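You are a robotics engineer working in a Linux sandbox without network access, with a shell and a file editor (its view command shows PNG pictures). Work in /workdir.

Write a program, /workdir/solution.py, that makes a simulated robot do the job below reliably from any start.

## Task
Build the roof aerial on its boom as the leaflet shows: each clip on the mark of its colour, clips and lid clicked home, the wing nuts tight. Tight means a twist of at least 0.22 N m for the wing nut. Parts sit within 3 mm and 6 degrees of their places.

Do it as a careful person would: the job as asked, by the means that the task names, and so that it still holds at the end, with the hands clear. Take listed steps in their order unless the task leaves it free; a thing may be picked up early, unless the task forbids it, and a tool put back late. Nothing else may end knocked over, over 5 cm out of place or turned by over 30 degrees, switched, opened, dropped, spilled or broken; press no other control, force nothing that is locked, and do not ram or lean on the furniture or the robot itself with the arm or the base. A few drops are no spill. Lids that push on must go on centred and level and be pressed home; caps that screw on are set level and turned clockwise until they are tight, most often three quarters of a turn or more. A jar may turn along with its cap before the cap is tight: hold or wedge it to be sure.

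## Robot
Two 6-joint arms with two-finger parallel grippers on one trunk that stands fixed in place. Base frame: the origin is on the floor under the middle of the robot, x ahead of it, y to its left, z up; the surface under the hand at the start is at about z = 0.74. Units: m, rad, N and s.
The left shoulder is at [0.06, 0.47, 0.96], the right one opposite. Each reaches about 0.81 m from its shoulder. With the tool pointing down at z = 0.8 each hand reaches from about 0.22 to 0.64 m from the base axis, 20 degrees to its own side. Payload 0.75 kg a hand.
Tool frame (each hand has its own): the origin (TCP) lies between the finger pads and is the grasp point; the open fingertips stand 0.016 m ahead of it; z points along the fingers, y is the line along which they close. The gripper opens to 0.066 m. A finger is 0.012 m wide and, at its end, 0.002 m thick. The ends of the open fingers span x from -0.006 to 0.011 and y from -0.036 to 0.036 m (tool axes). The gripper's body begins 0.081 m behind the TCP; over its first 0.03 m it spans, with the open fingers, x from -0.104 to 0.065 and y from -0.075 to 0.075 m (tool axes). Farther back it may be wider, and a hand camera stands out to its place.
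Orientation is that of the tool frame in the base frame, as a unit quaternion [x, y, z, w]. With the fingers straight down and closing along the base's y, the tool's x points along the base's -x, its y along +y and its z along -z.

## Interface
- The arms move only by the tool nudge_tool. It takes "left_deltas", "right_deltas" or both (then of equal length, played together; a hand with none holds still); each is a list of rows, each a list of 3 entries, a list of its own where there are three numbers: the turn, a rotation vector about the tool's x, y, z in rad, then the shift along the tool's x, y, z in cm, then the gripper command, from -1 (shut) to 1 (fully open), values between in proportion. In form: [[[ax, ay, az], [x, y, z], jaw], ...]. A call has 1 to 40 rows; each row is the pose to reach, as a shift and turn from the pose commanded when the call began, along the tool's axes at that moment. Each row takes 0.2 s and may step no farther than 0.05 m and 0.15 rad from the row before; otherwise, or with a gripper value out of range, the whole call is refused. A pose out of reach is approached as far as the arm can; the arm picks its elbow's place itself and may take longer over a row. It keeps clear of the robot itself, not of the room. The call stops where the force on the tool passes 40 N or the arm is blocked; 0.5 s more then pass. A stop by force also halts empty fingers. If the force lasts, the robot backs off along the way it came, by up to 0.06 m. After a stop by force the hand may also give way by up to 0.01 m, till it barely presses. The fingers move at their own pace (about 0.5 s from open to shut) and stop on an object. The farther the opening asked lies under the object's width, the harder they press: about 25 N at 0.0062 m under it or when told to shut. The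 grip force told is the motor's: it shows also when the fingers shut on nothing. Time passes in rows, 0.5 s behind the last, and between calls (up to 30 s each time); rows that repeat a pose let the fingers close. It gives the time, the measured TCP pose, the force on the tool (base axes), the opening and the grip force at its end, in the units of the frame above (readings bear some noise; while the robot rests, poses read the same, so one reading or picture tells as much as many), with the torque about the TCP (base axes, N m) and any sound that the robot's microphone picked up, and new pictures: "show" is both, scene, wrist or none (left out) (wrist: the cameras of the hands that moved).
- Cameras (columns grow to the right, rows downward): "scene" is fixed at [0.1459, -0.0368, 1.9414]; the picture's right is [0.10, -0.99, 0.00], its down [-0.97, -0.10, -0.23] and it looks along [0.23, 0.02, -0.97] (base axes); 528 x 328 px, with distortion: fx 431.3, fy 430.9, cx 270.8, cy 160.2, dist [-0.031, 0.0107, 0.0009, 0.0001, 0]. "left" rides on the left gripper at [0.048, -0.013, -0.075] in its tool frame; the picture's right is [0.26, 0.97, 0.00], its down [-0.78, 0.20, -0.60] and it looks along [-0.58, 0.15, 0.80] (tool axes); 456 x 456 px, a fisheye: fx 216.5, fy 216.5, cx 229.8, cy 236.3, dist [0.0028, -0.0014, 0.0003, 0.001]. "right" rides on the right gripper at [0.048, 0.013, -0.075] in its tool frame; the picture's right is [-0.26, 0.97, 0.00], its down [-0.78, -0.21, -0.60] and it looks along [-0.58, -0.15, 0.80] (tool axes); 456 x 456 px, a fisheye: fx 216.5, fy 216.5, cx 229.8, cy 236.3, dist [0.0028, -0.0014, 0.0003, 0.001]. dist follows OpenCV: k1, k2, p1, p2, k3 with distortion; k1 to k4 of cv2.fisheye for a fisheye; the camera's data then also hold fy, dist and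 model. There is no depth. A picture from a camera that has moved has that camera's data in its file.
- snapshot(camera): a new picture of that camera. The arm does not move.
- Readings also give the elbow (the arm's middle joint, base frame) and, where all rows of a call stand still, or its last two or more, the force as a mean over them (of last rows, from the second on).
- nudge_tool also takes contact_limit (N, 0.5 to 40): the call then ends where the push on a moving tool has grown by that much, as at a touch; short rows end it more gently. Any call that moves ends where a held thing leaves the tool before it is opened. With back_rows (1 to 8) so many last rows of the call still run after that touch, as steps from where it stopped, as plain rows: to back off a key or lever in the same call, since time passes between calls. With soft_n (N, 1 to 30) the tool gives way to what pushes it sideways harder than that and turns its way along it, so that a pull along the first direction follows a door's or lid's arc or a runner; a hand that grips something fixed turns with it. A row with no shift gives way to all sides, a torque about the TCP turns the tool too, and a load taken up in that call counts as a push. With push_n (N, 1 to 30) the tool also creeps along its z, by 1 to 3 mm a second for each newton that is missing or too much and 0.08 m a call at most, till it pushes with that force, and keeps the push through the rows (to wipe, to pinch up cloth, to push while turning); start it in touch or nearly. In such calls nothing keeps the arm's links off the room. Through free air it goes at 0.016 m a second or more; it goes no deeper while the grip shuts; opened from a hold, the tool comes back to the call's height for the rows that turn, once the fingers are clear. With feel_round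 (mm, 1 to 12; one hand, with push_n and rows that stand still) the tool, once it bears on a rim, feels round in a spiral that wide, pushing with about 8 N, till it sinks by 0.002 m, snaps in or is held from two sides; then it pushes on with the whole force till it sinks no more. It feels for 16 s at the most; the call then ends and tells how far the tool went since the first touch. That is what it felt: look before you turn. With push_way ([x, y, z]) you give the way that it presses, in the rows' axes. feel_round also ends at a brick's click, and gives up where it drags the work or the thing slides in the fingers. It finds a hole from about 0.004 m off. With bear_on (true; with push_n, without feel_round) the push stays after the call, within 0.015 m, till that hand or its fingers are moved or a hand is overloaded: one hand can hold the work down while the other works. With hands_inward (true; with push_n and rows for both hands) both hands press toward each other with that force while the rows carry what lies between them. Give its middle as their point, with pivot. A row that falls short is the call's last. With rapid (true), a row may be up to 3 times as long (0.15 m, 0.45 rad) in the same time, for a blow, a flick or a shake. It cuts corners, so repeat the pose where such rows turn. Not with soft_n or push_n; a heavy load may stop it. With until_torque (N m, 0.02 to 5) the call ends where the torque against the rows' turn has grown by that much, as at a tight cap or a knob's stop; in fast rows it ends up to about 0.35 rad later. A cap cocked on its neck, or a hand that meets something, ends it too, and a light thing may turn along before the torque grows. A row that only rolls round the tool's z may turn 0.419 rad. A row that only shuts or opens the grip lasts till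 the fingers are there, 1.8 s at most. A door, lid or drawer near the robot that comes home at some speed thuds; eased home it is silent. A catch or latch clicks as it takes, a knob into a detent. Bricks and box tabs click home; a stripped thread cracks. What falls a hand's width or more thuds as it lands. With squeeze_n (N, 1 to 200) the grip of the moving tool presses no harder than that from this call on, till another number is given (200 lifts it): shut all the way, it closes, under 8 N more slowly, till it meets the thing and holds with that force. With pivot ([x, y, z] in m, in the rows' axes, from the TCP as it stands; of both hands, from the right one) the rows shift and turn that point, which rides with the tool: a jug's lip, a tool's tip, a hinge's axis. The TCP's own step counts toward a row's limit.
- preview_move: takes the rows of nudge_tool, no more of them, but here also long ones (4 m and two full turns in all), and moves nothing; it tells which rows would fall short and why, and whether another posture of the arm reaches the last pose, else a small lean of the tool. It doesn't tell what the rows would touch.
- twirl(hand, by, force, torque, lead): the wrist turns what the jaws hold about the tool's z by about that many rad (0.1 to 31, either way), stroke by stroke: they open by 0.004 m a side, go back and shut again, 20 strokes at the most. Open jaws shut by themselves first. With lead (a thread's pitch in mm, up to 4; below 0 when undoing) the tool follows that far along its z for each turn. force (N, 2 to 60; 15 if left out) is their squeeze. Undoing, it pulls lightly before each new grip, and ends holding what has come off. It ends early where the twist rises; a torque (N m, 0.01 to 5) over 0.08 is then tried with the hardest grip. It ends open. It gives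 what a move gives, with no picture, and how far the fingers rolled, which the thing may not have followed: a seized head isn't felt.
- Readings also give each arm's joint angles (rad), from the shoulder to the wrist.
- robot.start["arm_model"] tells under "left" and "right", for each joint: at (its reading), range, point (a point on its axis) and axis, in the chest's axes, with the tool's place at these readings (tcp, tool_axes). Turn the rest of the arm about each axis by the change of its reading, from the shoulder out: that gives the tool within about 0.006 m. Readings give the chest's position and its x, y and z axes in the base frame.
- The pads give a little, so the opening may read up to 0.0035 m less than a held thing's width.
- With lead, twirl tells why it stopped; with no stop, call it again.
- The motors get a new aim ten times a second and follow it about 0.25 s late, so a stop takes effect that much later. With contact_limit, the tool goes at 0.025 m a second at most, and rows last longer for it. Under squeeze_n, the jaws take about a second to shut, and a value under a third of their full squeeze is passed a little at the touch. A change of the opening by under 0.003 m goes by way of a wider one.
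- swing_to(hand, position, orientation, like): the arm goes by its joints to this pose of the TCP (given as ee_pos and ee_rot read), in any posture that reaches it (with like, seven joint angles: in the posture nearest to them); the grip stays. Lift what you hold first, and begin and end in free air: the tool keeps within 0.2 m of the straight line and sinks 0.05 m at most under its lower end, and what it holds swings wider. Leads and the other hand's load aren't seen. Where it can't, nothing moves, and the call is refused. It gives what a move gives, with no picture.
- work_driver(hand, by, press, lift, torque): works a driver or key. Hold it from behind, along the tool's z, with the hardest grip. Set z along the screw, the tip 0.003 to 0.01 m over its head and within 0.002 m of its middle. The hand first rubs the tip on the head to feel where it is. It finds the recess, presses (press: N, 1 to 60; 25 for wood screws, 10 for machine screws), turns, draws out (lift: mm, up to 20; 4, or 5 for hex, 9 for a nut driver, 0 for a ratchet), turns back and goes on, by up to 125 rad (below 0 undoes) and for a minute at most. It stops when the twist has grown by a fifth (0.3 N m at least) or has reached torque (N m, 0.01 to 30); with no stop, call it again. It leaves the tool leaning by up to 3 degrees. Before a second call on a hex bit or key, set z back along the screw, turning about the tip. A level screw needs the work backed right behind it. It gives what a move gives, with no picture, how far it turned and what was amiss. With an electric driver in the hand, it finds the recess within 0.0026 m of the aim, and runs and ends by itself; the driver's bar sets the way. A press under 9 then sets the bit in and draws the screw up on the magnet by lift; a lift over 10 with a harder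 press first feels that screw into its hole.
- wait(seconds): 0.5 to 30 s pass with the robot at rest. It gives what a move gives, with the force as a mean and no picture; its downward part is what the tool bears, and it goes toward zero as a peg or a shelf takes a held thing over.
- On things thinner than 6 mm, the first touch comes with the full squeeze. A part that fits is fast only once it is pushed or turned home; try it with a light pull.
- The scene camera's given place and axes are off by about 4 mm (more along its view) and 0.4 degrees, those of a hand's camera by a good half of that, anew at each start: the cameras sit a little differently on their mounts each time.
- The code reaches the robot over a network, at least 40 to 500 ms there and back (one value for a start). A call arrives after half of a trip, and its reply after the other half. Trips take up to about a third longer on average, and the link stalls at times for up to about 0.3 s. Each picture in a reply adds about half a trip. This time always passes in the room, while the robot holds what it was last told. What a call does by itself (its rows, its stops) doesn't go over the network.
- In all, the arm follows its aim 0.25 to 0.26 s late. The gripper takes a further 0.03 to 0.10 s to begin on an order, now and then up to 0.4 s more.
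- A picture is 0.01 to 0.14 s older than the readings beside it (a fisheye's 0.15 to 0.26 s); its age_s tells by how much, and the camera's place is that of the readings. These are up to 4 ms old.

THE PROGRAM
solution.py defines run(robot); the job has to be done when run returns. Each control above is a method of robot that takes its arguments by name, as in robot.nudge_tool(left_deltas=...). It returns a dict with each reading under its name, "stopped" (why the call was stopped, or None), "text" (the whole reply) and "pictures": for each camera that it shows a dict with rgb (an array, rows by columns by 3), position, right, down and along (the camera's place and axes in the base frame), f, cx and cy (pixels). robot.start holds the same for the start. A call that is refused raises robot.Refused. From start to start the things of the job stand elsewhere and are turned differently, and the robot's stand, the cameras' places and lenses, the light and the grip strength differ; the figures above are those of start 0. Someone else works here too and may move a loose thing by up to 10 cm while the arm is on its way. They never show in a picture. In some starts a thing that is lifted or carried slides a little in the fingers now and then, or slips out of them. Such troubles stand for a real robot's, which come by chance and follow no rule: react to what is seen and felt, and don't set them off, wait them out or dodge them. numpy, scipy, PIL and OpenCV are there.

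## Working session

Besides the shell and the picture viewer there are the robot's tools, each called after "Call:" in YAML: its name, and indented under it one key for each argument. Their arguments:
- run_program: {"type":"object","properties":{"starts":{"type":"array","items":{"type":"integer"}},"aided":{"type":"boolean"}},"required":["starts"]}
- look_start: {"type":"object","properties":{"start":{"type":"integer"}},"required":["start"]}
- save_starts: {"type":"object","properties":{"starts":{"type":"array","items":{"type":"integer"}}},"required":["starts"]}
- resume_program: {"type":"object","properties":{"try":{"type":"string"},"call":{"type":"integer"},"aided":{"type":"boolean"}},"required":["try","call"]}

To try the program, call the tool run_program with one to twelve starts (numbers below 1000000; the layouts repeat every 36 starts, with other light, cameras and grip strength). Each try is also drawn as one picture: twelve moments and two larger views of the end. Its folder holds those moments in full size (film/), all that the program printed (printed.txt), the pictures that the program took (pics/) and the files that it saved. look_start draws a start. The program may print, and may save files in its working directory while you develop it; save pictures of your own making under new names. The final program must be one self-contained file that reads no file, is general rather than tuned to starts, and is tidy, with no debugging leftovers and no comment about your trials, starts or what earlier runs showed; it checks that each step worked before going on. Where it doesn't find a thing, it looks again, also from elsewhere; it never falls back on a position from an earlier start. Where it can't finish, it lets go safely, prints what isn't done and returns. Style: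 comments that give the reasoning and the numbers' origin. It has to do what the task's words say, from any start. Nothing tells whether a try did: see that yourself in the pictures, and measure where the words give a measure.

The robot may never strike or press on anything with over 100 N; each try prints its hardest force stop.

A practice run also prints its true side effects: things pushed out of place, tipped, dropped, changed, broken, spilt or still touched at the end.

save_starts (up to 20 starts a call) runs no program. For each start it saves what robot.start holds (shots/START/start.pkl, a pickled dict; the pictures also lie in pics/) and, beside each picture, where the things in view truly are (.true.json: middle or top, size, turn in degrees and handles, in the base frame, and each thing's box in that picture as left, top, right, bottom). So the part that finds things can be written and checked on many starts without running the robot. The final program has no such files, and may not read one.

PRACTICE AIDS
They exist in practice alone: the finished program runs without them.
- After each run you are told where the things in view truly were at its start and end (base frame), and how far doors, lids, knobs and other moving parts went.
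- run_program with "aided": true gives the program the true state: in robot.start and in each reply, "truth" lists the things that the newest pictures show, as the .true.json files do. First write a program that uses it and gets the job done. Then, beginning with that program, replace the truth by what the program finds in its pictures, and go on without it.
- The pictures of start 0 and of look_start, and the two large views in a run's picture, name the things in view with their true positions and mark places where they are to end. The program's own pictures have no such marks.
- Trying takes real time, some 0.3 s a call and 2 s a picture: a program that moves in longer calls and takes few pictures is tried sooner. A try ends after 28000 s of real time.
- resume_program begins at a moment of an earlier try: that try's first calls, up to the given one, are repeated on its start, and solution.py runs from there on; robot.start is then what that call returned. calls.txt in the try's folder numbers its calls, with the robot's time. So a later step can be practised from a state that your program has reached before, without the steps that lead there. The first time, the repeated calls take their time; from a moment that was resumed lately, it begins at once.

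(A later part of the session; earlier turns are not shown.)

```bash
cd /workdir && cat src/50_room.py
```

```text
# ---------------------------------------------------------------- the table and its things

CELL = 2 * MM
GRID = np.moveaxis(np.mgrid[0.15:0.95:CELL, -0.85:0.95:CELL], 0, -1)
UPRIGHT = np.eye(4)
PROPPED_UP = doubt(3, 8)
TRUNK_FRONT, TRUNK_HEIGHT = 0.195, 0.17


def cells(points):
    """Index into maps of the table; points beyond it get its border."""
    counts = [np.rint((points[..., axis] - GRID[0, 0, axis]) / CELL) for axis in (0, 1)]
    return tuple(count.clip(0, size - 1).astype(int) for count, size in zip(counts, GRID.shape))


def widened(image, by):
    size = 2 * round(by / CELL) + 1
    return cv2.dilate(np.float32(image), cv2.getStructuringElement(cv2.MORPH_ELLIPSE, (size, size)))


class Thing(Frame):
    def __init__(self, belief, name, solids):
        super().__init__(belief)
        self.name, self.shape = name, Shape(solids)
        self.found = False
        sides = [pose(turn=np.radians(turn)) for turn in
                 ((0, 0, 0), (180, 0, 0), (90, 0, 0), (-90, 0, 0), (0, 90, 0), (0, -90, 0))]
        self.skin = np.vstack([apply(inv(side), self.top_view(side)[0]) for side in sides])

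    @property
    def surface(self):
        return apply(self.pose, self.skin)

    def top_view(self, lean):
        """Points 1.3 mm apart on its upper side when it lies so, and their paints."""
        corners = apply(lean, self.shape.starts)
        low, high, eye = corners.min(0) + 0.1 * MM, corners.max(0), np.array([0, 0, 50])
        rays = np.mgrid[low[0]:high[0]:1.3 * MM, low[1]:high[1]:1.3 * MM, 0:1].reshape(3, -1).T
        rays -= eye
        ranges, paints, _ = cast([(self.shape, pose(-eye) @ lean)], rays)
        hit = np.isfinite(ranges)
        return eye + rays[hit] * ranges[hit, None], paints[hit]


def stencils(top, paints):
    """A mask for each paint of a top view, and one for the ring of table around it."""
    half = int(norm(top[:, :2], axis=1).max() / CELL) + 8
    index = np.rint(top[:, :2] / CELL).astype(int) + half
    masks = {paint: np.zeros((2 * half + 1,) * 2, np.float32) for paint in set(paints)}
    for paint, mask in masks.items():
        mask[tuple(index[paints == paint].T)] = 1
    whole = sum(masks.values()) > 0
    masks['table'] = widened(whole, 12 * MM) - widened(whole, 6 * MM)
    return {paint: mask / mask.sum() for paint, mask in masks.items()}


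def camera_pose(view):
    return view.arm.hand.pose_at(view.angles) @ view.arm.camera.local


def sightings(view, points):
    """The pixels of a map of points, and their worth: slanting looks smear and hide things."""
    camera = np.float32(camera_pose(view))
    rays = np.float32(points) - camera[:3, 3]
    pixels = view.project(rays @ camera[:3, :3])
    steepness = rays[..., 2] ** 2 / (rays ** 2 @ np.ones(3, np.float32))
    return pixels, sample(view.unhidden, pixels) * steepness ** 6


def best_views(views, place):
    return sorted(views, key=lambda view: -sightings(view, [[place[:3, 3]]])[1].item())


def plan_view(views, paint, height, ground=GRID, masks=None):
    """How much the level at this height looks like the paint, seen from above."""
    total, weights = np.zeros(ground.shape[:2], np.float32), 1e-3
    level = np.insert(ground, 2, TABLE + height, -1)
    for view in views:
        pixels, weight = sightings(view, level)
        if masks:
            weight *= sample(masks[view], pixels)
        total, weights = total + weight * sample(view.likeness(paint), pixels), weights + weight
    return total / weights


class Room:
    """The things on the table, as far as the pictures have shown them."""

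    def __init__(self, belief, parts):
        self.belief, self.parts = belief, parts
        self.boom = Thing(belief, 'boom', boom_solids() + cradle_solids())
        self.bench = np.zeros(GRID.shape[:2], bool)
        self.standing = np.zeros(GRID.shape[:2], np.float32)
        self.overhanging = np.float32(GRID[..., 0] < TRUNK_FRONT) * TRUNK_HEIGHT

    def things(self, but=None):
        return [thing for thing in [self.boom] + self.parts if thing.found and thing is not but]

    def taken(self, margin, but=None):
        """A map of the cells on which known things lie."""
        covered = np.zeros(GRID.shape[:2])
        for thing in self.things(but):
            if not thing.carrier:
                covered[cells(thing.surface)] = 1
        return widened(covered, margin) > 0

    def fit(self, view, thing, moved_by=0):
        """Fits a thing to a view, and gives how the fit hangs on the belief."""
        camera = view.arm.camera
        view.arm.hand.read(view.angles)
        seen_from = inv(camera.pose)
        slopes = adjoint(inv(thing.pose)) @ (thing.slopes() - camera.slopes())
        others = [(other.shape, seen_from @ other.pose) for other in self.things(but=thing)]
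        others.append((view.fingers, inv(camera.local)))
        # It searches wider than the filter believes, lest one bad fit lock out good ones.
        spread = 2 * self.belief.spread(slopes) + np.diag((2 * FIT_FLOOR) ** 2 + moved_by ** 2)
        return Fit(view, thing.shape, seen_from @ thing.pose, spread, others), slopes

    def observe(self, view, things, leeways=()):
        """Learns from where a view shows these things, and gives their fits."""
        fits = {}
        for thing in things:
            fits[thing], slopes = self.fit(view, thing)
            moved_by = np.zeros(6)
            for leeway in leeways:
                # A thing is taken to have moved only if that explains the picture clearly better.
                wider, _ = self.fit(view, thing, leeway)
                if wider.good and wider.score > (fits[thing].score + 0.1) * fits[thing].good:
                    fits[thing], moved_by = wider, leeway
            if fits[thing].good:
                thing.loosen(moved_by)
                self.belief.learn(slopes, fits[thing])
        view.arm.hand.read(view.arm.angles)
        return fits

    def observe_fingers(self, arm, views):
        """The fingers' outline tells how the camera truly sits on the hand."""
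        slopes = adjoint(inv(arm.hand.pose)) @ (arm.hand.slopes() - arm.camera.slopes())

        def fit_fingers(view):
            ends = Shape(finger_solids(view.opening, FINGER_ENDS, 'black'))
            roots = Shape(finger_solids(view.opening, FINGER_COVER[1:], 'finger'))
            guess = inv(arm.camera.local)
            return Fit(view, ends, guess, 2 * self.belief.spread(slopes), [(roots, guess)])

        # The clearest view goes first, as it narrows the search in the others.
        own = [view for view in views if view.arm is arm]
        for view in sorted(own, key=lambda view: -fit_fingers(view).support)[:4]:
            if (fit := fit_fingers(view)).good:
                self.belief.learn(slopes, fit)

    def likely_places(self, thing, views, leans, count, ground=GRID, slack=0):
        """Scores and poses on the table whose top view looks like the thing, the best first."""
        free = np.float32(~self.taken(4 * MM, but=thing)[cells(ground)])
        furniture = np.dstack([GRID, TABLE + self.standing])[self.standing > 0]
        known = np.vstack([furniture] + [other.surface for other in self.things(but=thing)])
        looks_like = functools.partial(plan_view, views, ground=ground, masks={
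            view: view.past(apply(inv(camera_pose(view)), known)) for view in views})
        best, chosen, tried = np.zeros(free.shape), np.zeros(free.shape, int), []
        for lean in leans:
            top, paints = thing.top_view(lean)
            plans = {paint: looks_like(paint, top[paints == paint, 2].mean())
                     for paint in PAINTS.keys() & set(paints)}
            plans = {paint: widened(free * plan, slack) for paint, plan in plans.items()}
            table = np.maximum(looks_like('table', top[:, 2].mean()), 1 - free)
            # An upright part looks the same after half a turn.
            circle = 180 if abs(lean[2, 2]) > 0.99 and thing is not self.boom else 360
            for turn in map(about_z, np.arange(0, circle, 5) * DEGREE):
                masks = stencils(apply(turn, top), paints)
                shares = [np.maximum(cv2.filter2D(plan, -1, masks[paint] - masks['table']), 0.02)
                          for paint, plan in plans.items()]
                score = np.prod(shares, axis=0) ** (1 / len(shares))
                score *= cv2.filter2D(table, -1, masks['table'])
                chosen[score > best] = len(tried)
                tried.append(turn @ lean)
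                best = np.maximum(best, score)
        best[widened(self.standing, 10 * MM)[cells(ground)] > 0] = 0
        places = []
        while best.max() > 0.04 and len(places) < count:
            cell = np.unravel_index(best.argmax(), best.shape)
            places.append((best[cell], pose((*ground[cell], TABLE)) @ tried[chosen[cell]]))
            best[norm(ground - ground[cell], axis=-1) < 0.025] = 0
        return places

    def find_boom(self, views):
        """Finds the boom in single views, for only through it do the views come to agree."""
        boom, middle = self.boom, GRID[50:300, 200:700]
        guesses = [guess for view in views if abs(camera_pose(view)[1, 3]) < 0.22
                   for guess in self.likely_places(boom, [view], [UPRIGHT], 1, middle, 8 * MM)]
        for _, place in sorted(guesses, key=lambda guess: -guess[0]):
            boom.put(None, place, doubt((20, 20, 0.1), (0.05, 0.05, 4)))
            nearest = sorted(views, key=lambda view: apart(camera_pose(view), place))
            boom.found = sum(self.observe(view, [boom])[boom].good for view in nearest) >= 4
            if boom.found:
                break
        return boom.found

    def find(self, part, views, guesses, leeways=()):
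        """Takes the guess that fits the views best, if two views bear it out."""
        def merit(place, nearest):
            part.lay(place)
            fits = [self.fit(view, part, sum(leeways))[0] for view in nearest[:3]]
            # A short fall mostly ends upright and hardly ever upside down, so that counts too.
            return sum(fit.support + fit.contrast / 2 for fit in fits) + 0.2 * place[2, 2]

        part.found = False
        if guesses:
            merits = [3 * look + merit(place, best_views(views, place)) for look, place in guesses]
            _, place = guesses[np.argmax(merits)]
            nearest = best_views(views, place)[:4]
            if part.name == 'reflector':
                # Where it mirrors something dark its paint misleads, so edges must find its ends.
                places = [place @ pose((x, 0, 0)) for x in np.arange(-0.14, 0.15, 0.01)]
                merits = np.convolve([merit(place, nearest) for place in places], (1, 2, 3, 2, 1))
                place = places[merits[2:-2].argmax()]
            part.lay(place)
            # Real parts score 1.1 and more, look-alikes 0.9 at the most.
            part.found = sum(self.observe(view, [part], leeways)[part].score > 1
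                             for view in nearest) >= 2
        for view in views:
            view.arm.hand.read(view.arm.angles)
        return part.found

    def chart(self, views):
        """Maps the heights of all that is neither bare table nor part of the kit."""
        kit = np.vstack([thing.surface for thing in self.things()])
        beyond = np.maximum(kit[:, :2].min(0) - GRID, GRID - kit[:, :2].max(0))
        # Floor and walls may look like the table, so only the kit's own span is trusted.
        self.bench = (beyond < 0).all(-1)
        covered = (plan_view(views, 'table', 0) < 0.45) & ~self.taken(8 * MM)
        covered &= GRID[..., 0] > kit[:, 0].min()
        _, regions = cv2.connectedComponents(np.uint8(widened(covered, 4 * MM) == 0))
        bare = widened(regions == np.bincount(regions[self.bench])[1:].argmax() + 1, 4 * MM)
        # What is under 5 cm wide is but the smear of a part.
        covered = cv2.morphologyEx(1 - bare, cv2.MORPH_OPEN, np.ones((25, 25))) > 0
        # A leaflet hides all behind it; it leans back by 20 degrees and is 0.28 m high.
        leaflets = np.logical_and.accumulate(covered[::-1])[::-1]
        slopes = np.minimum(leaflets.cumsum(0) * CELL / np.tan(20 * DEGREE), 0.29)
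        # The rest is taken as high as the label feeder, whose narrower label juts 4 cm forward.
        boxes = 0.078 * (covered & ~leaflets)
        self.standing = np.float32(np.where(beyond[..., 1] > 0.13, 0.5, slopes + boxes))
        labels = cv2.erode(np.roll(np.float32(boxes), -round(0.04 / CELL), 0), np.ones((1, 7)))
        self.overhanging = np.maximum(self.overhanging, labels)
```

```bash
cd /workdir && cat src/30_belief.py src/40_arm.py src/55_parts.py
```

```text
# ---------------------------------------------------------------- what is believed

class Belief:
    """A Kalman filter over the errors of both arms and the poses of all things."""

    def __init__(self):
        self.values, self.covariance = np.zeros(0), np.zeros((0, 0))

    def add(self, deviations):
        count = len(deviations)
        slot = slice(len(self.values), len(self.values) + count)
        self.values = np.pad(self.values, (0, count))
        self.covariance = np.pad(self.covariance, (0, count))
        self.fade(slot, deviations)
        return slot

    def fade(self, slot, deviations, kept=0.0):
        """Forgets what was learnt about some values, all of it or all but a share."""
        self.values[slot] *= kept
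        self.covariance[slot] *= kept
        self.covariance[:, slot] *= kept
        self.loosen(slot, np.sqrt(1 - kept ** 2) * np.array(deviations))

    def loosen(self, slot, deviations):
        self.covariance[slot, slot] += np.diag(np.square(deviations))

    def spread(self, slopes):
        return slopes @ self.covariance @ slopes.T

    def learn(self, slopes, fit):
        spread = self.spread(slopes) + fit.floor
        gain = self.covariance @ slopes.T @ inv(np.eye(6) + fit.information @ spread)
        self.values += gain @ fit.pull
        self.covariance -= gain @ fit.information @ (slopes @ self.covariance)
        self.covariance = (self.covariance + self.covariance.T) / 2


class Frame:
    """An uncertain pose that rides on another frame, on a hand or on the room (None)."""

    def __init__(self, belief):
        self.belief, self.slot = belief, belief.add(np.zeros(6))
        self.carrier, self.anchor = None, np.eye(4)

    def put(self, carrier, anchor, deviations):
        self.carrier, self.anchor = carrier, anchor
        self.belief.fade(self.slot, deviations)

    def loosen(self, deviations):
        self.belief.loosen(self.slot, deviations)

    @property
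    def local(self):
        return nudged(self.anchor, self.belief.values[self.slot])

    @property
    def pose(self):
        return self.carrier.pose @ self.local if self.carrier else self.local

    def slopes(self):
        """How the pose moves in the base frame with each value of the belief."""
        slopes = self.carrier.slopes() if self.carrier else np.zeros((6, len(self.belief.values)))
        slopes[:, self.slot] += adjoint(self.pose)
        return slopes


class TrueHand:
    """Where a hand truly is, given its joint readings and what is known of their errors."""

    # In rad for each joint, from pictures of known things: a fixed offset, bending under
    # the arm's weight, a rest that changes with the posture, and the encoders' steps.
    OFFSET = (0.015, 0.015, 0.015, 0.04, 0.04, 0.04)
    BENDING = (0, 0.01, 0.01, 0, 0.01, 0)
    WANDER = (0.001, 0.001, 0.0015, 0.003, 0.003, 0.003)
    ROUNDING = (0.0006,) * 6

    def __init__(self, belief, name, angles):
        self.belief, self.name, self.angles = belief, name, angles
        self.offset, self.bending = belief.add(self.OFFSET), belief.add(self.BENDING)
        self.wander, self.rounding = belief.add(self.WANDER), belief.add(self.ROUNDING)
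        self.mount = Frame(belief)
        self.mount.put(None, pose(shoulder(name)), doubt(4, 0.3))

    def read(self, angles):
        travel = norm(angles - self.angles)
        if travel > 0:
            self.belief.fade(self.wander, self.WANDER, kept=np.exp(-travel / 0.8))
            self.belief.fade(self.rounding, self.ROUNDING)
        self.angles = angles

    def errors(self, angles):
        values = self.belief.values
        return (values[self.offset] + values[self.bending] * joint_loads(angles)
                + values[self.wander] + values[self.rounding])

    @property
    def stand(self):
        return self.mount.pose @ inv(self.mount.anchor)

    def pose_at(self, angles):
        return self.stand @ tool_pose(self.name, angles + self.errors(angles))

    @property
    def pose(self):
        return self.pose_at(self.angles)

    def rough_angles(self, targets):
        return joint_angles(self.name, inv(self.stand) @ targets) - self.belief.values[self.offset]

    def angles_for(self, target):
        """The readings at which the hand truly has the target pose."""
        true = joint_angles(self.name, inv(self.stand) @ target)
        return true - self.errors(true - self.errors(true))

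    def slopes(self):
        slopes = self.mount.slopes()
        twists = joint_twists(self.name, self.angles + self.errors(self.angles))
        slopes[:, self.offset] = slopes[:, self.wander] = slopes[:, self.rounding] = twists
        slopes[:, self.bending] = twists * joint_loads(self.angles)
        return slopes


# ---------------------------------------------------------------- moving an arm

class Setback(Exception):
    """A step did not go as meant; the part is to be looked for and tried anew."""


WIDE_OPEN = 0.066
# For each joint, measured by small moves and pushes: by how much it misses a step as it
# breaks loose (rad), and how stiff it is (N m a rad).
SCATTER = np.array([1.5, 3.5, 3.5, 3, 3, 3]) / 1000
STIFFNESS = np.array([300, 340, 300, 80, 85, 20])


class Arm:
    """Moves one arm by its joints, making up for their sag and friction."""

    def __init__(self, robot, name, belief):
        self.robot, self.name = robot, name
        self.take_readings(robot.start)
        self.hand = TrueHand(belief, name, self.angles)
        # Which way each joint last went, and by how much a touch holds it back.
        self.ways, self.behind = np.zeros((2, 6))
        self.asked_opening = WIDE_OPEN
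        self.held = self.grip = None
        self.clicked = self.popped = False
        self.wood_hues = []
        picture = robot.start['pictures'][name]
        axes = np.transpose([picture['right'], picture['down'], picture['along']])
        told = pose(picture['position'], Rotation.from_matrix(axes).as_rotvec())
        self.camera = Frame(belief)
        self.camera.put(self.hand, inv(tool_pose(name, self.angles)) @ told, doubt((2, 2, 4), 0.3))

    def take_readings(self, reply):
        # The third of the seven angles belongs to no joint.
        self.angles = np.delete(reply[self.name + '_joint angles'], 2)
        self.opening = reply[self.name + '_grip_width']
        self.force = np.array(reply[self.name + '_contact_force'])
        self.torque = np.array(reply[self.name + '_torque'])

    def aim(self, angles, ways):
        """The pose to command so that joints coming these ways stop at these angles.

        Measured by moving to and fro: each joint stops short by its friction, and the
        shoulder and the elbow also sag under their load (rad).
        """
        load = joint_loads(angles)[1]
        friction = np.array([0.0017, 0.006 + 0.012 * load, 0.0047, 0.0015, 0.0022, 0.0018])
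        sag = np.array([0, 0.025 * load, 0.005, 0, 0, 0])
        return tool_pose(self.name, angles - sag + friction * ways)

    def course(self, waypoints, pace):
        """Commanded poses through joint waypoints, the first being the present one."""
        here, self.behind = self.angles + self.behind, np.zeros(6)
        aims = [self.aim(here, self.ways)]
        for goal in waypoints:
            # Under half a step of the encoders a joint is as near as it can be told.
            moving = abs(goal - here) > 0.0008
            goal = np.where(moving, goal, here)
            self.ways = np.where(moving, np.sign(goal - here), self.ways)
            fine = [self.aim(angles, self.ways) for angles in np.linspace(here, goal, 9)]
            steps = np.array([step_between(a, b) for a, b in itertools.pairwise(fine)])
            rows = 8 * max(norm(steps[:, :3], axis=1).max() / pace,
                           norm(steps[:, 3:], axis=1).max() / 0.135)
            if norm(step_between(aims[-1], fine[0])) > 0.002:
                aims.append(fine[0])
            aims += [self.aim(angles, self.ways)
                     for angles in np.linspace(here, goal, int(rows) + 2)[1:]]
            here = goal
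        return aims

    def play(self, aims, **options):
        """Sends commanded poses as rows, 40 to a call, and gives why they stopped if they did."""
        jaw = 2 * self.asked_opening / WIDE_OPEN - 1
        for first in range(0, len(aims) - 1, 40):
            steps = [step_between(aims[first], aim) for aim in aims[first + 1:first + 41]]
            rows = [[step[3:].tolist(), (step[:3] * 100).tolist(), jaw] for step in steps]
            try:
                reply = self.robot.nudge_tool(**{self.name + '_deltas': rows}, **options)
            except self.robot.Refused as reason:
                raise Setback(reason) from None
            self.take_readings(reply)
            self.hand.read(self.angles)
            for sound in re.findall('snap|click|pop', str(reply.get('heard'))):
                # A clip snaps as it goes home, and pops as it comes off.
                self.clicked = sound != 'pop'
                self.popped |= sound == 'pop'
            if reply['stopped']:
                self.ways, self.behind = np.zeros((2, 6))
                return reply['stopped']
        return None

    def follow(self, waypoints, pace=0.04):
        if np.isnan(waypoints).any():
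            raise Setback('out of reach')
        aims = self.course(waypoints, pace)
        stopped = self.play(aims + aims[-1:])
        if self.held and self.shut_on_nothing:
            raise Setback('it slipped out of the fingers')
        if stopped:
            raise Setback(stopped)

    def line(self, start, target):
        """Joint waypoints, 15 mm apart at most, along a straight line of the true hand."""
        step = step_between(start, target)
        shares = np.linspace(0, 1, int(norm(step[:3]) / 0.015) + 2)[1:]
        return [self.hand.angles_for(nudged(start, share * step)) for share in shares]

    def slide(self, target, pace=0.01):
        self.follow(self.line(self.hand.pose, target), pace)

    def levers(self):
        """Columns: how each joint shifts and turns the hand, in the base's axes."""
        return adjoint(pose(-self.hand.pose[:3, 3])) @ joint_twists(self.name, self.angles)

    def settle(self, target, within=doubt((0.9, 0.9, 2), 1.2)):
        """Goes straight to a pose in free air and corrects what the joints fell short by."""
        self.slide(target)
        came = self.ways
        for _ in range(8):
            miss = adjoint(pose(-target[:3, 3]) @ target) @ step_between(self.hand.pose, target)
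            if norm(miss / within) < 1:
                break
            # Every joint that moves adds its scatter, twice over if it turns back, so only
            # those move that are worth it.
            choices = []
            for chosen in itertools.product((0, 1), repeat=6):
                levers = self.levers() * chosen / within[:, None]
                turns = np.linalg.lstsq(levers, miss / within, rcond=None)[0]
                scatter = norm(levers * SCATTER * np.sqrt(1 + (turns * came < 0)))
                left = np.hypot(norm(levers @ turns - miss / within), scatter)
                choices.append((left, turns))
            self.follow([self.angles + min(choices[1:], key=lambda choice: choice[0])[1]])

    def lower(self, farthest):
        """Goes straight down till the hand trails its command by 5 mm, a push of some 10 N."""
        start = self.hand.pose
        for depth in np.arange(4 * MM, farthest, 4 * MM):
            # Sticking joints trail that far too, but then the force reads under 4 N.
            if -self.levers()[2] @ self.behind > (5 if self.force[2] > 4 else 10) * MM:
                break
            here = self.hand.pose
            # A joint that sticks in the first step puts the hand 2 mm aside; the second mends that.
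            if depth < 10 * MM:
                here = raised(start, (here - start)[2, 3])
            asked = self.hand.angles_for(raised(here, -4 * MM)) + self.behind
            self.follow([asked], 0.01)
            self.behind = asked - self.angles

    def rub(self, shift):
        """Keeps the push and spirals in on a point so far aside, for a peg to find its hole.

        The wrist alone does this, as it has the least friction.
        """
        asked, wrist = self.angles + self.behind, self.levers()[[0, 1, 5], 3:]
        circles = [shift + radius * np.array([np.cos(i * np.pi / 4), np.sin(i * np.pi / 4)])
                   for i, radius in enumerate(np.linspace(3 * MM, 0, 33))]
        course = [asked] + [asked + np.r_[0, 0, 0, np.linalg.solve(wrist, (x, y, 0))]
                            for x, y in circles]
        first = self.aim(asked, self.ways)
        self.ways = self.ways * (1, 1, 1, 0, 0, 0)
        if not self.play([first] + [self.aim(angles, self.ways) for angles in course]):
            self.behind = course[-1] - self.angles

    def push_to_click(self, steps):
        """Asks the springy joints for 5 N more a step, keeping short of the 40 N stop."""
        for _ in range(steps):
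            if self.clicked or self.force[2] > 30:
                break
            before = self.angles + self.behind
            asked = before - 5 * self.levers()[2] / STIFFNESS
            if self.play([self.aim(angles, self.ways) for angles in (before, asked, asked)]):
                break
            self.behind = asked - self.angles

    def ease(self, kept=0.0):
        """Keeps a share of the push. With none, each joint is left amid its friction."""
        before = self.aim(self.angles + self.behind, self.ways)
        self.ways, self.behind = self.ways * bool(kept), self.behind * kept
        self.play([before] + [self.aim(self.angles + self.behind, self.ways)] * 2)

    def roll(self, angle, pace, **options):
        """Turns the last joint alone, clockwise from above, and gives why it stopped if it did."""
        turns = np.linspace(0, angle, int(abs(angle) / pace) + 2)
        self.ways[5] = np.sign(angle) * HANDS[self.name]
        return self.play([about_z(turn) for turn in turns], **options)

    @property
    def rolled(self):
        return self.angles[5] * HANDS[self.name]

    def set_opening(self, opening):
        self.asked_opening = float(np.clip(opening, 0, WIDE_OPEN))
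        # A stop halts the fingers too, so the order is then given once more.
        if self.play([np.eye(4)] * 5):
            self.play([np.eye(4)] * 5)

    @property
    def shut_on_nothing(self):
        return self.opening < 1 * MM

    def view(self):
        return View(self, self.robot.snapshot(camera=self.name)['pictures'][self.name])


# ---------------------------------------------------------------- grips and seats

# The hand's pose in the part's frame, the part's width there, the grip's cost (1 is as
# much as setting the part down once more), and whether it will do to seat the part.
Grip = collections.namedtuple('Grip', 'pose width cost firm')
FROM_ABOVE, ALL_ROUND, ASKEW = range(-50, 51, 10), range(-180, 180, 10), (-16, -8, 8, 16)
FINGER_ROOM = 8 * MM
BACKED = pose((0, 0, -20 * MM))


def grips(middles, turns, width, cost=0.0, rolls=(0,), pitches=FROM_ABOVE, pads=(2, 0, 10)):
    """Grips (mm, degrees) that close along the turned y axis, leaning about x and y.

    The point between the pads, given in the tool's frame, goes to a middle on the part,
    or to its twin half a turn round.
    """
    middles = sorted({(s * x, s * y, z) for x, y, z in middles for s in SIDES})
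    made = []
    for middle, turn, flip, roll, pitch in itertools.product(
            np.array(middles) * MM, *map(np.radians, (turns, (0, 180), rolls, pitches))):
        # The pads' lowest corner reaches equally far past the middle however they are pitched.
        rise = (6 * abs(np.cos(pitch)) + 7 * abs(np.sin(pitch)) - 6) * MM * np.sign(np.cos(pitch))
        hand = (pose(middle, (0, 0, turn + flip)) @ pose(turn=(roll, 0, 0))
                @ pose((0, 0, rise), (0, pitch, 0)) @ FINGERS_DOWN @ pose(np.multiply(pads, -MM)))
        made.append(Grip(hand, width * MM, cost + 1 + hand[2, 2], firm=not cost))
    return made


class Part(Thing):
    """A loose thing with its grips, and its seat on the boom.

    The seat is (y, z) in the boom's drawing; from the hover height over it (mm) the part
    just clears the boom and the studs.
    """

    def __init__(self, belief, name, solids, seat, hover, fixing, all_grips):
        super().__init__(belief, name, solids)
        self.hover, self.fixing, self.fitted, self.tries = hover * MM, fixing, False, 0
        turns = np.arange(0, 360, 30 if fixing == 'thread' else 180) * DEGREE
        self.seats = np.array([pose(np.r_[0, seat] * MM, (0, 0, turn)) for turn in turns])
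        self.middle = self.skin.mean(0) * (0, 0, 1)
        # Its skin thinned to the outermost point in every 5 mm, for the many checks of room.
        outermost = self.skin[np.argsort(-norm((self.skin - self.middle) / self.shape.high, 1, 1))]
        self.cloud = outermost[np.unique(outermost // (5 * MM), axis=0, return_index=True)[1]]
        self.grips = sorted(filter(self.admits, all_grips), key=lambda grip: grip.cost)

    def admits(self, grip):
        """Whether the part itself stays out of the wedges of the open fingers."""
        x, y, z = apply(inv(grip.pose), self.cloud).T
        back, out = 16 * MM - z, abs(y) - grip.width / 2
        in_finger = ((back > 0) & (abs(x - 3 * MM) < 5 * MM + 0.33 * back)
                     & (out > 1.5 * MM) & (out < FINGER_ROOM / 2 + 2 * MM + 0.42 * back))
        return not (in_finger | (back > 0.09)).any()

    def leaning(self, axis, degrees):
        """Its pose on the table when it leans so far about its x (0) or y (1) axis."""
        turned = pose(turn=np.eye(3)[axis] * degrees * DEGREE) @ pose(-self.middle)
        return raised(turned, -apply(turned, self.shape.starts)[:, 2].min())

    def tips_to(self, axis, degrees):
        """The lean at which it comes to rest when let go at this one."""
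        lowest = min((degrees, degrees - 5, degrees + 5),
                     key=lambda angle: apply(self.leaning(axis, angle), self.middle)[2])
        return degrees if lowest == degrees else self.tips_to(axis, lowest)

    def rests(self):
        """The ways it may lie after a fall; standing on end is too unlikely."""
        angles = {(axis, self.tips_to(axis, degrees))
                  for axis in (0, 1) for degrees in range(5, 180, 10)}
        rests = [self.leaning(*lean) for lean in sorted(angles) if lean not in ((1, 0), (1, 180))]
        return [rest for rest in rests if apply(rest, self.middle)[2] < 22 * MM]

    def leans(self):
        """Costs and poses in which to let it go, cheapest those that soonest get it upright."""
        leans = [(0, UPRIGHT)]
        for axis, side, degrees in itertools.product((0, 1), SIDES, range(10, 121, 10)):
            rest = self.tips_to(axis, degrees + 5)
            leans.append((rest / 30 + abs(degrees - rest) / 25, self.leaning(axis, side * degrees)))
        return sorted(leans, key=lambda lean: lean[0])

    def slipping(self, millimetres, degrees):
        """Standard deviations for sliding and turning on the table, however it lies."""
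        up = abs(self.pose[2, :3])
        return doubt(millimetres * (1.02 - up), degrees * (0.02 + up))

    def lay(self, place):
        self.put(None, place, np.zeros(6))
        self.loosen(self.slipping(4, 6))


def leaflet_steps(belief):
    """The parts, step by step; within a step the order is free.

    The grips that have a cost only serve to move a part, or to right one that has fallen.
    """
    part = functools.partial(Part, belief)
    by_legs = grips([(0, 0, 3), (0, 7, 3)], [90], 28.8, 0.6, pitches=ALL_ROUND)
    by_rod = grips([(23, 0, 20), (36, 0, 20), (55, 0, 20)], [0], 8, 0.5,
                   ALL_ROUND, range(-30, 31, 10), pads=(2, 0, 12.5))
    directors = [part(colour + ' director', director_solids(colour), (MARKS[colour], 36), 16,
                      'click', grips([(0, 0, 23)], [0], 16) + by_rod) for colour in COLOURS]
    dipole = part('dipole', dipole_solids(), (MARKS['black'], 36), 16, 'click',
                  grips([(0, 0, 26)], [0], 40) + grips([(0, 0, 28)], [0], 42, 1.5, ASKEW) + by_legs
                  + grips([(0, 0, 29.5)], [90], 50, 0.2, pitches=ALL_ROUND))
    lid = part('lid', lid_solids(), (MARKS['black'], 66), 10, 'click',
               grips([(0, 0, 13.5)], [0], 40) + grips([(0, 0, 13.5)], [90], 50)
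               + grips([(0, 0, 22)], range(0, 180, 15), 9, 0.7)
               + grips([(15, 0, 10.5)], [0], 40, 0.8, pitches=ALL_ROUND)
               + grips([(0, 10, 10.5)], [90], 50, 0.8, pitches=ALL_ROUND))
    saddle = part('saddle', saddle_solids(), (222, 48), 31, None,
                  grips([(0, 0, 7.5)], [90], 32) + grips([(0, 30, 12)], [90], 32, 0.4)
                  + grips([(0, 46, 8)], [90], 32, 0.8, pitches=ALL_ROUND)
                  + grips([(0, 0, 11.5), (0, 30, 11.5), (0, 46, 11.5)], [90], 33, 1.5, ASKEW)
                  + grips([(10, 30, 8), (-10, 30, 8)], [90], 16, 0.8, rolls=(90, -90)))
    reflector = part('reflector', reflector_solids(), (122, 36), 22, None,
                     grips([(0, 0, 20.5)], [0], 26) + grips([(35, 0, 20.5)], [0], 26, 0.7) + by_legs
                     + grips([(0, 0, 18.5), (35, 0, 18.5)], [0], 28, 1.5, ASKEW)
                     + grips([(30, 7, 19.5), (-30, 7, 19.5)], [0], 3, 0.8, rolls=(90, -90)))
    strap = part('strap', strap_solids(), (222, 64), 15, None,
                 grips([(0, 0, 11)], [90], 26) + grips([(0, 30, 6.2)], [90], 26, 1)
                 + grips([(0, 46, 1.5)], [90], 26, 1, pitches=ALL_ROUND)
                 + grips([(0, 0, 11)], [90], 27, 1.5, ASKEW)
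                 + grips([(7, 0, 13.5)], [90], 3, 1, rolls=(90, -90)))
    # A nut is screwed by two of its hub's eight flats, with the wrist in line with it.
    flats = [67.5, 112.5]
    on_nut = (grips([(0, 0, 9)], flats, 14, pitches=[0], pads=(0.5, 0, 10))
              + grips([(0, 0, 9)], flats, 14, 0.2) + grips([(0, 0, 9)], [90], 15, 0.4)
              + grips([(0, 0, 10)], flats + [90], 14.5, 1, ASKEW)
              + grips([(0, 0, 15), (3, 0, 14)], [0], 33, 0.3, pitches=ALL_ROUND)
              + grips([(0, 0, 11)], range(-45, 46, 5), 31, 1.5, pitches=range(-55, 56, 5)))
    nuts = [part(f'wing nut {i}', nut_solids(), seat, 13, 'thread', on_nut)
            for i, seat in enumerate([(122, 57), (180, 67), (264, 67)], 1)]
    return [directors, [dipole], [lid], [saddle, reflector], [strap], nuts]
```

```bash
cd /workdir && cat src/70_job.py
```

```text
# ---------------------------------------------------------------- the job

class DeadEnd(Exception):
    """The job cannot be finished."""


# How far the boom shifts in its cradle when a part goes on, and each kind of part on its seat.
BOOM_PLAY = doubt((0.5, 0.3, 0), (0, 0, 0.1))
SEAT_PLAY = {'click': doubt(0.1, 0.2), None: doubt((0.4, 0.4, 0.1), 0.4),
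             'thread': doubt(0.2, (0.5, 0.5, 25))}
# Where to try a part, round its seat as seen (mm): the pictures are good to about 1 mm.
AIMS = ((0, 0), (0, 0), (0.7, -0.7), (-0.7, 0.7), (-0.7, -0.7), (0.7, 0.7))
# A nut rests on its stud this far over its seat, six turns of the thread.
THREAD = 6 * MM
# The task's 0.22 N m, the wrist's friction of up to 0.11 N m, and 0.2 N m to spare.
TIGHT = 0.53
# Where the wrist ends a stroke (rad), which leaves it half a radian to draw a nut tight.
STROKE_END = 2.4
# On a nut's hub the fingers read 13 to 14 mm apart.
OFF_HUB = 11.5 * MM
FINGERTIPS = np.array([3, 0, 16]) * MM


def play_between_pads(grip):
    """Between the pads a part can slide, and swivel about the line of their closing."""
    closing = abs(grip.pose[:3, 1])
    return doubt(0.6 - 0.55 * closing, 0.2 + closing) * (1 if grip.firm else 1.5)


def parking(arm):
    return pose((0.3, -0.44 * HANDS[arm.name], 1.0)) @ FINGERS_DOWN


def lookouts(arm):
    """Poses from which a hand's camera covers its half of the table, in two rows."""
    side = -HANDS[arm.name]
    # The right hand keeps inside its shoulder, for a wall may stand just beyond.
    lanes = [side * y for y in (0.6, 0.44, 0.28, 0.12) if side * y > -0.5]
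    near = [pose((0.36, y, 0.96)) for y in lanes] + [pose((0.45, lanes[-1], 0.96))]
    far = [pose((0.53, y, 0.96), (0, 0, y - shoulder(arm.name)[1])) @ pose(turn=(0, -0.35, 0))
           for y in lanes[::-1]]
    return [place @ FINGERS_DOWN for place in near + far]


class Job:
    """One hand works at a time, while the other is parked."""

    def __init__(self, robot):
        belief = Belief()
        self.arms = [Arm(robot, name, belief) for name in HANDS]
        self.steps = leaflet_steps(belief)
        self.room = Room(belief, sum(self.steps, []))

    # ------------------------------------------------------------ getting about, looking

    def travel(self, target, opening=None):
        """Goes round what is in the way, with the narrower of the old and the new opening."""
        arm = self.arm
        if opening and opening < arm.asked_opening:
            arm.set_opening(opening)
        arm.follow(Terrain(self.room, [arm.held]).route(arm, target))
        if opening and opening > arm.asked_opening:
            arm.set_opening(opening)

    def use(self, arm):
        if arm is not self.arm:
            self.travel(parking(self.arm))
            self.arm = arm

    def view_from(self, arm, place):
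        # If the arm is stopped short, a picture from there serves as well.
        with contextlib.suppress(Setback):
            self.use(arm)
            self.travel(place, WIDE_OPEN)
        return self.arm.view()

    def views_round(self, place):
        """Close pictures of a place on the table from three sides."""
        terrain, spot = Terrain(self.room), np.r_[place[:2, 3], TABLE]
        arm = min(self.arms, key=lambda arm: norm(spot - shoulder(arm.name)))
        x, y, _ = spot - shoulder(arm.name)
        for turn in (-1.6, 0, 1.6):
            for back, slant in itertools.product((0.09, 0.13, 0.18), np.arange(0, 1, 0.15)):
                post = (pose(spot, (0, 0, np.arctan2(y, x))) @ pose(turn=(0, -slant, 0))
                        @ about_z(turn) @ FINGERS_DOWN @ pose((0, 0, -back)))
                if (np.isfinite(strain(arm.hand.rough_angles(post)))
                        and not terrain.hits_hand(post[None], WIDE_OPEN, 16 * MM)):
                    view = self.view_from(arm, post)
                    self.room.observe(view, [self.room.boom])
                    yield view
                    break

    def survey(self):
        room, views = self.room, []
        for arm in self.arms:
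            arm.follow([arm.hand.angles_for(parking(arm))])
        for shift in (0, -0.03):
            for arm in self.arms:
                views += [self.view_from(arm, pose((shift, -shift, 0)) @ place)
                          for place in lookouts(arm)]
                room.observe_fingers(arm, views)
            if room.find_boom(views):
                break
        else:
            raise DeadEnd('the boom is not to be seen')
        # The large parts go first, as bits of them look like the small ones.
        for part in sorted(room.parts, key=lambda part: -norm(part.shape.high)):
            guesses = room.likely_places(part, views, [UPRIGHT], 4)
            any(room.find(part, views, [guess]) for guess in guesses)
        room.chart(views)

    def sweeps(self, last):
        """Sets of pictures in which to look for a thing: near its last place, then all over."""
        for reach in (0.27, np.inf):
            yield [self.view_from(arm, place) for arm in self.arms for place in lookouts(arm)
                   if apart(place, last) < reach]
        # The lookouts see the table's far strip only at a slant, and past the leaflets.
        for y in np.arange(0.7, -0.7, -0.1):
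            if not self.room.standing[cells(np.array([0.75, y]))]:
                yield list(self.views_round(pose((0.75, y, 0))))

    def seek(self, part):
        """Looks for a part, upright or fallen, and closely at each hint of it."""
        room, last = self.room, part.pose
        for views in self.sweeps(last):
            hints = [place for _, place in room.likely_places(part, views, part.rests, 3)]
            for hint in hints + [last]:
                close = list(self.views_round(hint))
                row, column = np.maximum(cells(hint[:3, 3]), 100)
                ground = GRID[row - 100:row + 100, column - 100:column + 100]
                guesses = [guess for rest in part.rests
                           for guess in room.likely_places(part, close, [rest], 2, ground)]
                if room.find(part, close, guesses, [PROPPED_UP]):
                    return
        raise DeadEnd(f'the {part.name} is not to be seen')

    def look(self, part, leeway, support=0):
        """Measures a part, which may have moved by about so much; False if it is missing."""
        room, view = self.room, self.arm.view()
        near = [other for other in room.things(but=part)[1:] if apart(other.pose, part.pose) < 0.18]
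        for other in near + [part]:
            if not other.carrier:
                other.loosen(other.slipping(1.5, 2))
        room.observe(view, [room.boom] + near)
        fit = room.observe(view, [part], [leeway, 3 * leeway])[part]
        return fit.good and fit.support > support or fit.hidden

    def look_at_held(self):
        return self.look(self.arm.held, 3 * play_between_pads(self.arm.grip))

    def nearest_seat(self, part):
        on_boom = inv(self.room.boom.pose) @ part.pose
        return min(part.seats, key=lambda seat: norm(step_between(seat, on_boom)))

    def off_seat(self, part):
        """How far a part is from its seat: sideways, upward and in angle."""
        step = step_between(self.room.boom.pose @ self.nearest_seat(part), part.pose)
        return norm(step[:2]), step[2], norm(step[3:5] if part.fixing == 'thread' else step[3:])

    def is_seated(self, part, aside=3 * MM, above=2.5 * MM):
        return np.less(self.off_seat(part), (aside, above, 6 * DEGREE)).all()

    # ------------------------------------------------------------ handling

    def grasp(self, part, take):
        self.use(take.arm)
        arm, grip, expected = take.arm, take.grip, part.pose
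        self.travel(raised(part.pose @ grip.pose @ BACKED, 15 * MM), grip.width + FINGER_ROOM)
        # Pushed along its length, the reflector still fits with up to 0.86 of its edges.
        support = 0.9 if part.name == 'reflector' and part.tries < 4 else 0
        part.found = self.look(part, part.slipping(1.5, 2), support)
        if not part.found:
            raise Setback('it is not where it was')
        if norm(apply(part.pose - expected, part.cloud), axis=1).max() > 6 * MM:
            raise Setback('it has moved')
        arm.settle(part.pose @ grip.pose @ BACKED, doubt((1.5, 1.5, 3), 2))
        arm.held, arm.grip = part, grip
        arm.settle(part.pose @ grip.pose)
        arm.set_opening(0)
        # The pads give by up to 3.5 mm. In a grip that is not firm the part may turn narrower.
        spare = arm.opening - grip.width
        if arm.shut_on_nothing or spare > 3 * MM or grip.firm and spare < -4.5 * MM:
            raise Setback('the fingers missed it')
        self.note_held(part)

    def note_held(self, part):
        # The pads centre the part and square it up; along them it stays as it was seen.
        hand, grip = self.arm.hand, self.arm.grip
        miss = step_between(grip.pose, inv(part.pose) @ hand.pose) * (1, 0, 1, 0, 1, 0)
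        part.put(hand, inv(nudged(grip.pose, miss)), play_between_pads(grip) + FIT_FLOOR)

    def lift(self, take):
        arm = self.arm
        if len(take.way_out):
            arm.follow([arm.hand.angles_for(place @ take.grip.pose) for place in take.way_out])
        arm.slide(raised(arm.hand.pose, 0.04), 0.015)
        self.look_at_held()

    def back_off(self):
        with contextlib.suppress(Setback):
            self.arm.slide(self.arm.hand.pose @ BACKED)
            self.arm.slide(raised(self.arm.hand.pose, 15 * MM))

    def release(self):
        arm = self.arm
        # With its full push the hand would drop as it opens; with none it may pull a clip off.
        arm.ease(kept=0.1)
        arm.set_opening(max(arm.grip.width, arm.opening) + FINGER_ROOM)
        arm.held = None
        self.back_off()

    def set_down(self, part, place):
        arm = self.arm
        self.travel(raised(place, 25 * MM) @ arm.grip.pose)
        self.look_at_held()
        # The hand keeps to the pose that was planned, even if the part has swivelled in it.
        landing = place @ arm.grip.pose @ part.local
        sunk = apply(place, part.cloud)[:, 2].min() - apply(landing, part.cloud)[:, 2].min()
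        arm.slide(raised(place, min(sunk, 8 * MM) - 2 * MM) @ arm.grip.pose, 0.005)
        part.lay(place)
        self.release()
        part.found = place[2, 2] > 0.99 and self.look(part, part.slipping(3, 3))

    def line_up(self, part, seat):
        """Brings the held part over a seat, until a picture shows it there."""
        for _ in range(3):
            self.arm.settle(raised(self.room.boom.pose @ seat, part.hover) @ inv(part.local),
                            doubt((0.9, 0.9, 3), 1.2))
            self.look_at_held()
            miss = step_between(self.room.boom.pose @ seat, part.pose)
            if norm(miss[:2]) < 1 * MM and norm(miss[3:]) < 2 * DEGREE:
                break

    def press(self, part, seat):
        """Lowers the held part onto a seat, and gives whether it went on."""
        def short():
            # Atop its stud a nut stands 2 mm higher than on the thread, and at least 2 mm aside.
            aside, above, _ = self.off_seat(part)
            return aside + above - THREAD if part.fixing == 'thread' else above

        arm = self.arm
        arm.lower(part.hover + 10 * MM)
        if not arm.clicked and short() > 1.2 * MM:
            arm.rub((self.room.boom.pose @ seat - part.pose)[:2, 3])
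            arm.lower(part.hover + 10 * MM)
        if part.fixing == 'click' and self.off_seat(part)[1] < 8 * MM:
            arm.push_to_click(4)
        self.room.boom.loosen(BOOM_PLAY)
        if part.fixing == 'click' and arm.clicked:
            return True
        # Under the full push the part would creep up between the pads.
        arm.ease(kept=0.3)
        seen = self.look_at_held()
        if part.fixing == 'thread':
            # Steel shows badly on metal, so the hand's place will do.
            return short() < 2 * MM
        return seen and self.is_seated(part, 1.5 * MM if part.fixing == 'click' else 3 * MM)

    def insert(self, part, seat):
        arm = self.arm
        arm.clicked = False
        self.travel(raised(self.room.boom.pose @ seat, part.hover + 15 * MM) @ inv(part.local))
        for x, y in AIMS:
            self.look_at_held()
            bearable = doubt((3, 3, 6), (7, 7, 45)) if part.fixing == 'thread' else doubt(7, 15)
            if norm(step_between(inv(arm.grip.pose), part.local) / bearable) > 1:
                raise Setback('it has slid in the fingers')
            aim = pose((x * MM, y * MM, 0)) @ seat
            self.line_up(part, aim)
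            hovering = arm.hand.pose
            if self.press(part, aim):
                return
            arm.slide(raised(hovering, 5 * MM))
            # Rising freely the hand reads a pull of 2 to 3 N. At 6 N the boom hangs on the
            # nut, whose thread has caught after all.
            if part.fixing == 'thread' and arm.force[2] < -4.5:
                arm.lower(30 * MM)
                arm.ease(kept=0.3)
                return
        raise Setback('it does not go home')

    def regrip(self, nut, height, bearing):
        """Goes half a turn back round the wings, and shuts with the tips so high over the seat.

        A nut that bears has stopped about 0.4 rad before the wrist did. It is taken in the
        middle of the pads, as the twist may squeeze its hub out at their edge.
        """
        arm, seat = self.arm, (self.room.boom.pose @ nut.seats[0])[:3, 3]
        back, aside = (0.4, FINGERTIPS[0]) if bearing else (0, 0)

        def over_stud(tips):
            heading = np.arctan2(-arm.hand.pose[0, 1], arm.hand.pose[1, 1])
            over = pose((aside, 0, tips + FINGERTIPS[2]))
            return pose(seat, (0, 0, heading)) @ over @ FINGERS_DOWN

        arm.held = nut
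        arm.ease()
        # The wings span 34 mm; the tips rise so as to pass over the strap's hump.
        arm.set_opening(43 * MM)
        arm.settle(over_stud(13 * MM), doubt(3, 4))
        arm.roll(-back - np.pi * (arm.rolled - back - np.pi > LOWEST[5]), 0.4)
        arm.settle(over_stud(height), doubt((1.3, 1.3, 2), 2))
        arm.set_opening(0)
        if arm.opening < OFF_HUB:
            raise Setback('the fingers missed its hub')

    def tighten(self):
        """Turns on in steps that each add about 0.1 N m, and gives the highest twist."""
        arm, twist = self.arm, 0
        for _ in range(16):
            if twist < TIGHT and arm.rolled < HIGHEST[5] and arm.opening > OFF_HUB:
                arm.roll(0.1, 0.3)
                twist = max(twist, arm.torque[2])
        # The wrist unwinds, so as not to flick on as the fingers open.
        arm.roll(-0.04, 0.3)
        return twist

    def screw(self, nut):
        """Half a turn at a time. Should the hub slip, the fingers' edges drive the wings."""
        arm, turns, misses, bearing = self.arm, 0, 0, False
        arm.roll(min(1.5, STROKE_END - arm.rolled), 0.3, until_torque=0.2)
        self.note_on_boom(nut)
        for _ in range(26):
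            try:
                # The tips keep 3 mm over the foot of the nut, which sinks 1 mm a turn.
                height = max(THREAD + (3 - turns) * MM, 5.5 * MM) - min(misses, 2) * MM
                self.regrip(nut, height, bearing)
            except Setback:
                misses += 1
                # A nut that has never turned is taken to have fallen off its stud.
                if misses > 2 and not turns:
                    raise
                self.release()
                self.room.boom.loosen(BOOM_PLAY)
                self.room.observe(arm.view(), [self.room.boom])
                continue
            start, misses = arm.rolled, 0
            if not bearing:
                # A rising twist before the fourth of the six turns is a rub, not the seat.
                stopped = arm.roll(STROKE_END - start, 0.3 if turns < 5 else 0.2, until_torque=0.2)
                bearing = stopped and turns > 3
            elif (twist := self.tighten()) < TIGHT:
                bearing = twist > TIGHT / 2
            else:
                nut.put(arm.hand, inv(arm.grip.pose), SEAT_PLAY['thread'])
                return
            turns += (arm.rolled - start) / (2 * np.pi)
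        raise DeadEnd(f'{nut.name} does not get tight')

    def thumb(self, part):
        """Presses a clip home with the shut fingertips, which cannot slide down it as pads do."""
        arm = self.arm
        way = apply(part.pose, part.shape.high * (0, 0, 1)) - apply(arm.hand.pose, FINGERTIPS)
        over = raised(pose(way) @ arm.hand.pose, 10 * MM)
        arm.set_opening(3 * MM)
        with contextlib.suppress(Setback):
            arm.settle(over, doubt((1.5, 1.5, 3), 3))
            arm.lower(40 * MM)
            arm.push_to_click(6)
        self.back_off()
        arm.set_opening(arm.grip.width + FINGER_ROOM)

    def note_on_boom(self, part):
        part.put(self.room.boom, self.nearest_seat(part), SEAT_PLAY[part.fixing])

    def fasten(self, part):
        """Lets go of a part on its seat, and checks that it stays there."""
        if part.fixing == 'thread':
            self.screw(part)
        self.note_on_boom(part)
        self.release()
        if part.fixing == 'click' and not self.arm.clicked:
            self.thumb(part)
        self.room.boom.loosen(BOOM_PLAY)
        self.look(part, doubt(2, 3))
        # A clip that has not clicked stands only 1 mm proud, so the sound must tell.
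        part.fitted = {'click': self.arm.clicked, 'thread': True,
                       None: self.is_seated(part)}[part.fixing]
        if not part.fitted:
            raise Setback('it does not sit right')

    def move(self, part, take, drop):
        """Takes a part to its seat, or one stage nearer."""
        self.grasp(part, take)
        self.lift(take)
        if drop.seat is None:
            self.set_down(part, drop.place)
        else:
            self.insert(part, drop.seat)
            self.fasten(part)

    def free_hand(self):
        """Sets down what the hand carries; lets go of what it only touches."""
        arm, part = self.arm, self.arm.held
        for _ in range(2):
            if arm.held and part.carrier is arm.hand and not arm.shut_on_nothing:
                place = Planner(self.room, self.arms, part).to_table(arm, arm.grip).place
                with contextlib.suppress(Setback):
                    if place is None:
                        arm.lower(arm.hand.pose[2, 3] - TABLE)
                        break
                    self.set_down(part, place)
        if arm.held:
            part.lay(part.pose)
            part.found = False
            self.release()

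    # ------------------------------------------------------------ the order of work

    def next_move(self, due):
        """A part to move, how to take it and where to."""
        planner = functools.partial(Planner, self.room, self.arms)
        loose = [part for part in self.room.parts if not part.fitted]

        def shut_in_by(part):
            seat = self.room.boom.pose @ part.seats[0]
            return [other for other in loose if other is not part and apart(other.pose, seat) < 0.3
                    and planner(other, loose, [part]).best_take().cost
                    > planner(other, loose).best_take().cost + 0.8]

        in_the_way = []
        for part in due:
            plan = planner(part)
            take = plan.best_take(lambda *hold: plan.onward(*hold).cost)
            hindered = shut_in_by(part) if take.arm else [part]
            if not hindered:
                return part, take, plan.onward(take.arm, take.grip)
            in_the_way += hindered
        # Each part that is due would shut another one in, or is itself hemmed in by one.
        for part in in_the_way:
            for other in sorted(loose, key=lambda other: apart(other.pose, part.pose))[:5]:
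                if planner(part, [other]).best_take().arm:
                    later = planner(other, fitted=set(loose[:loose.index(other)] + due) - {other})
                    take = planner(other).best_take(lambda *hold: later.to_table(*hold).cost)
                    if take.arm:
                        return other, take, later.to_table(take.arm, take.grip)
        raise DeadEnd(f'no hand gets at the {in_the_way[0].name}')

    def take_stock(self):
        """Finds what has gone missing, and gives the parts that the leaflet asks for next."""
        room = self.room
        if any(arm.popped for arm in self.arms):
            for part in [part for part in room.parts if part.fitted and part.fixing == 'click']:
                part.fitted = part.found = any(room.observe(view, [part])[part].good
                                               for view in self.views_round(part.pose))
            for arm in self.arms:
                arm.popped = False
        for part in room.parts:
            if not part.found:
                self.seek(part)
        undone = ([part for part in step if not part.fitted] for step in self.steps)
        return next(filter(None, undone), [])

    def build(self):
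        self.survey()
        while due := self.take_stock():
            part, take, drop = self.next_move(due)
            part.tries += 1
            if part.tries > 10:
                raise DeadEnd(f'the {part.name} was tried too often')
            try:
                self.move(part, take, drop)
            except Setback as setback:
                print(f'Trying the {part.name} again: {setback}.')
                # If it came to grief in the fingers, it may have been seen wrongly.
                misjudged = self.arm.held
                self.free_hand()
                part.found &= not misjudged


def run(robot):
    job = Job(robot)
    try:
        job.build()
    except (DeadEnd, Setback) as reason:
        job.free_hand()
        left = ', '.join(part.name for part in job.room.parts if not part.fitted)
        print(f'Stopped: {reason}. Not fitted: {left}.')
    with contextlib.suppress(Setback):
        job.travel(raised(parking(job.arm), 0.08))
```

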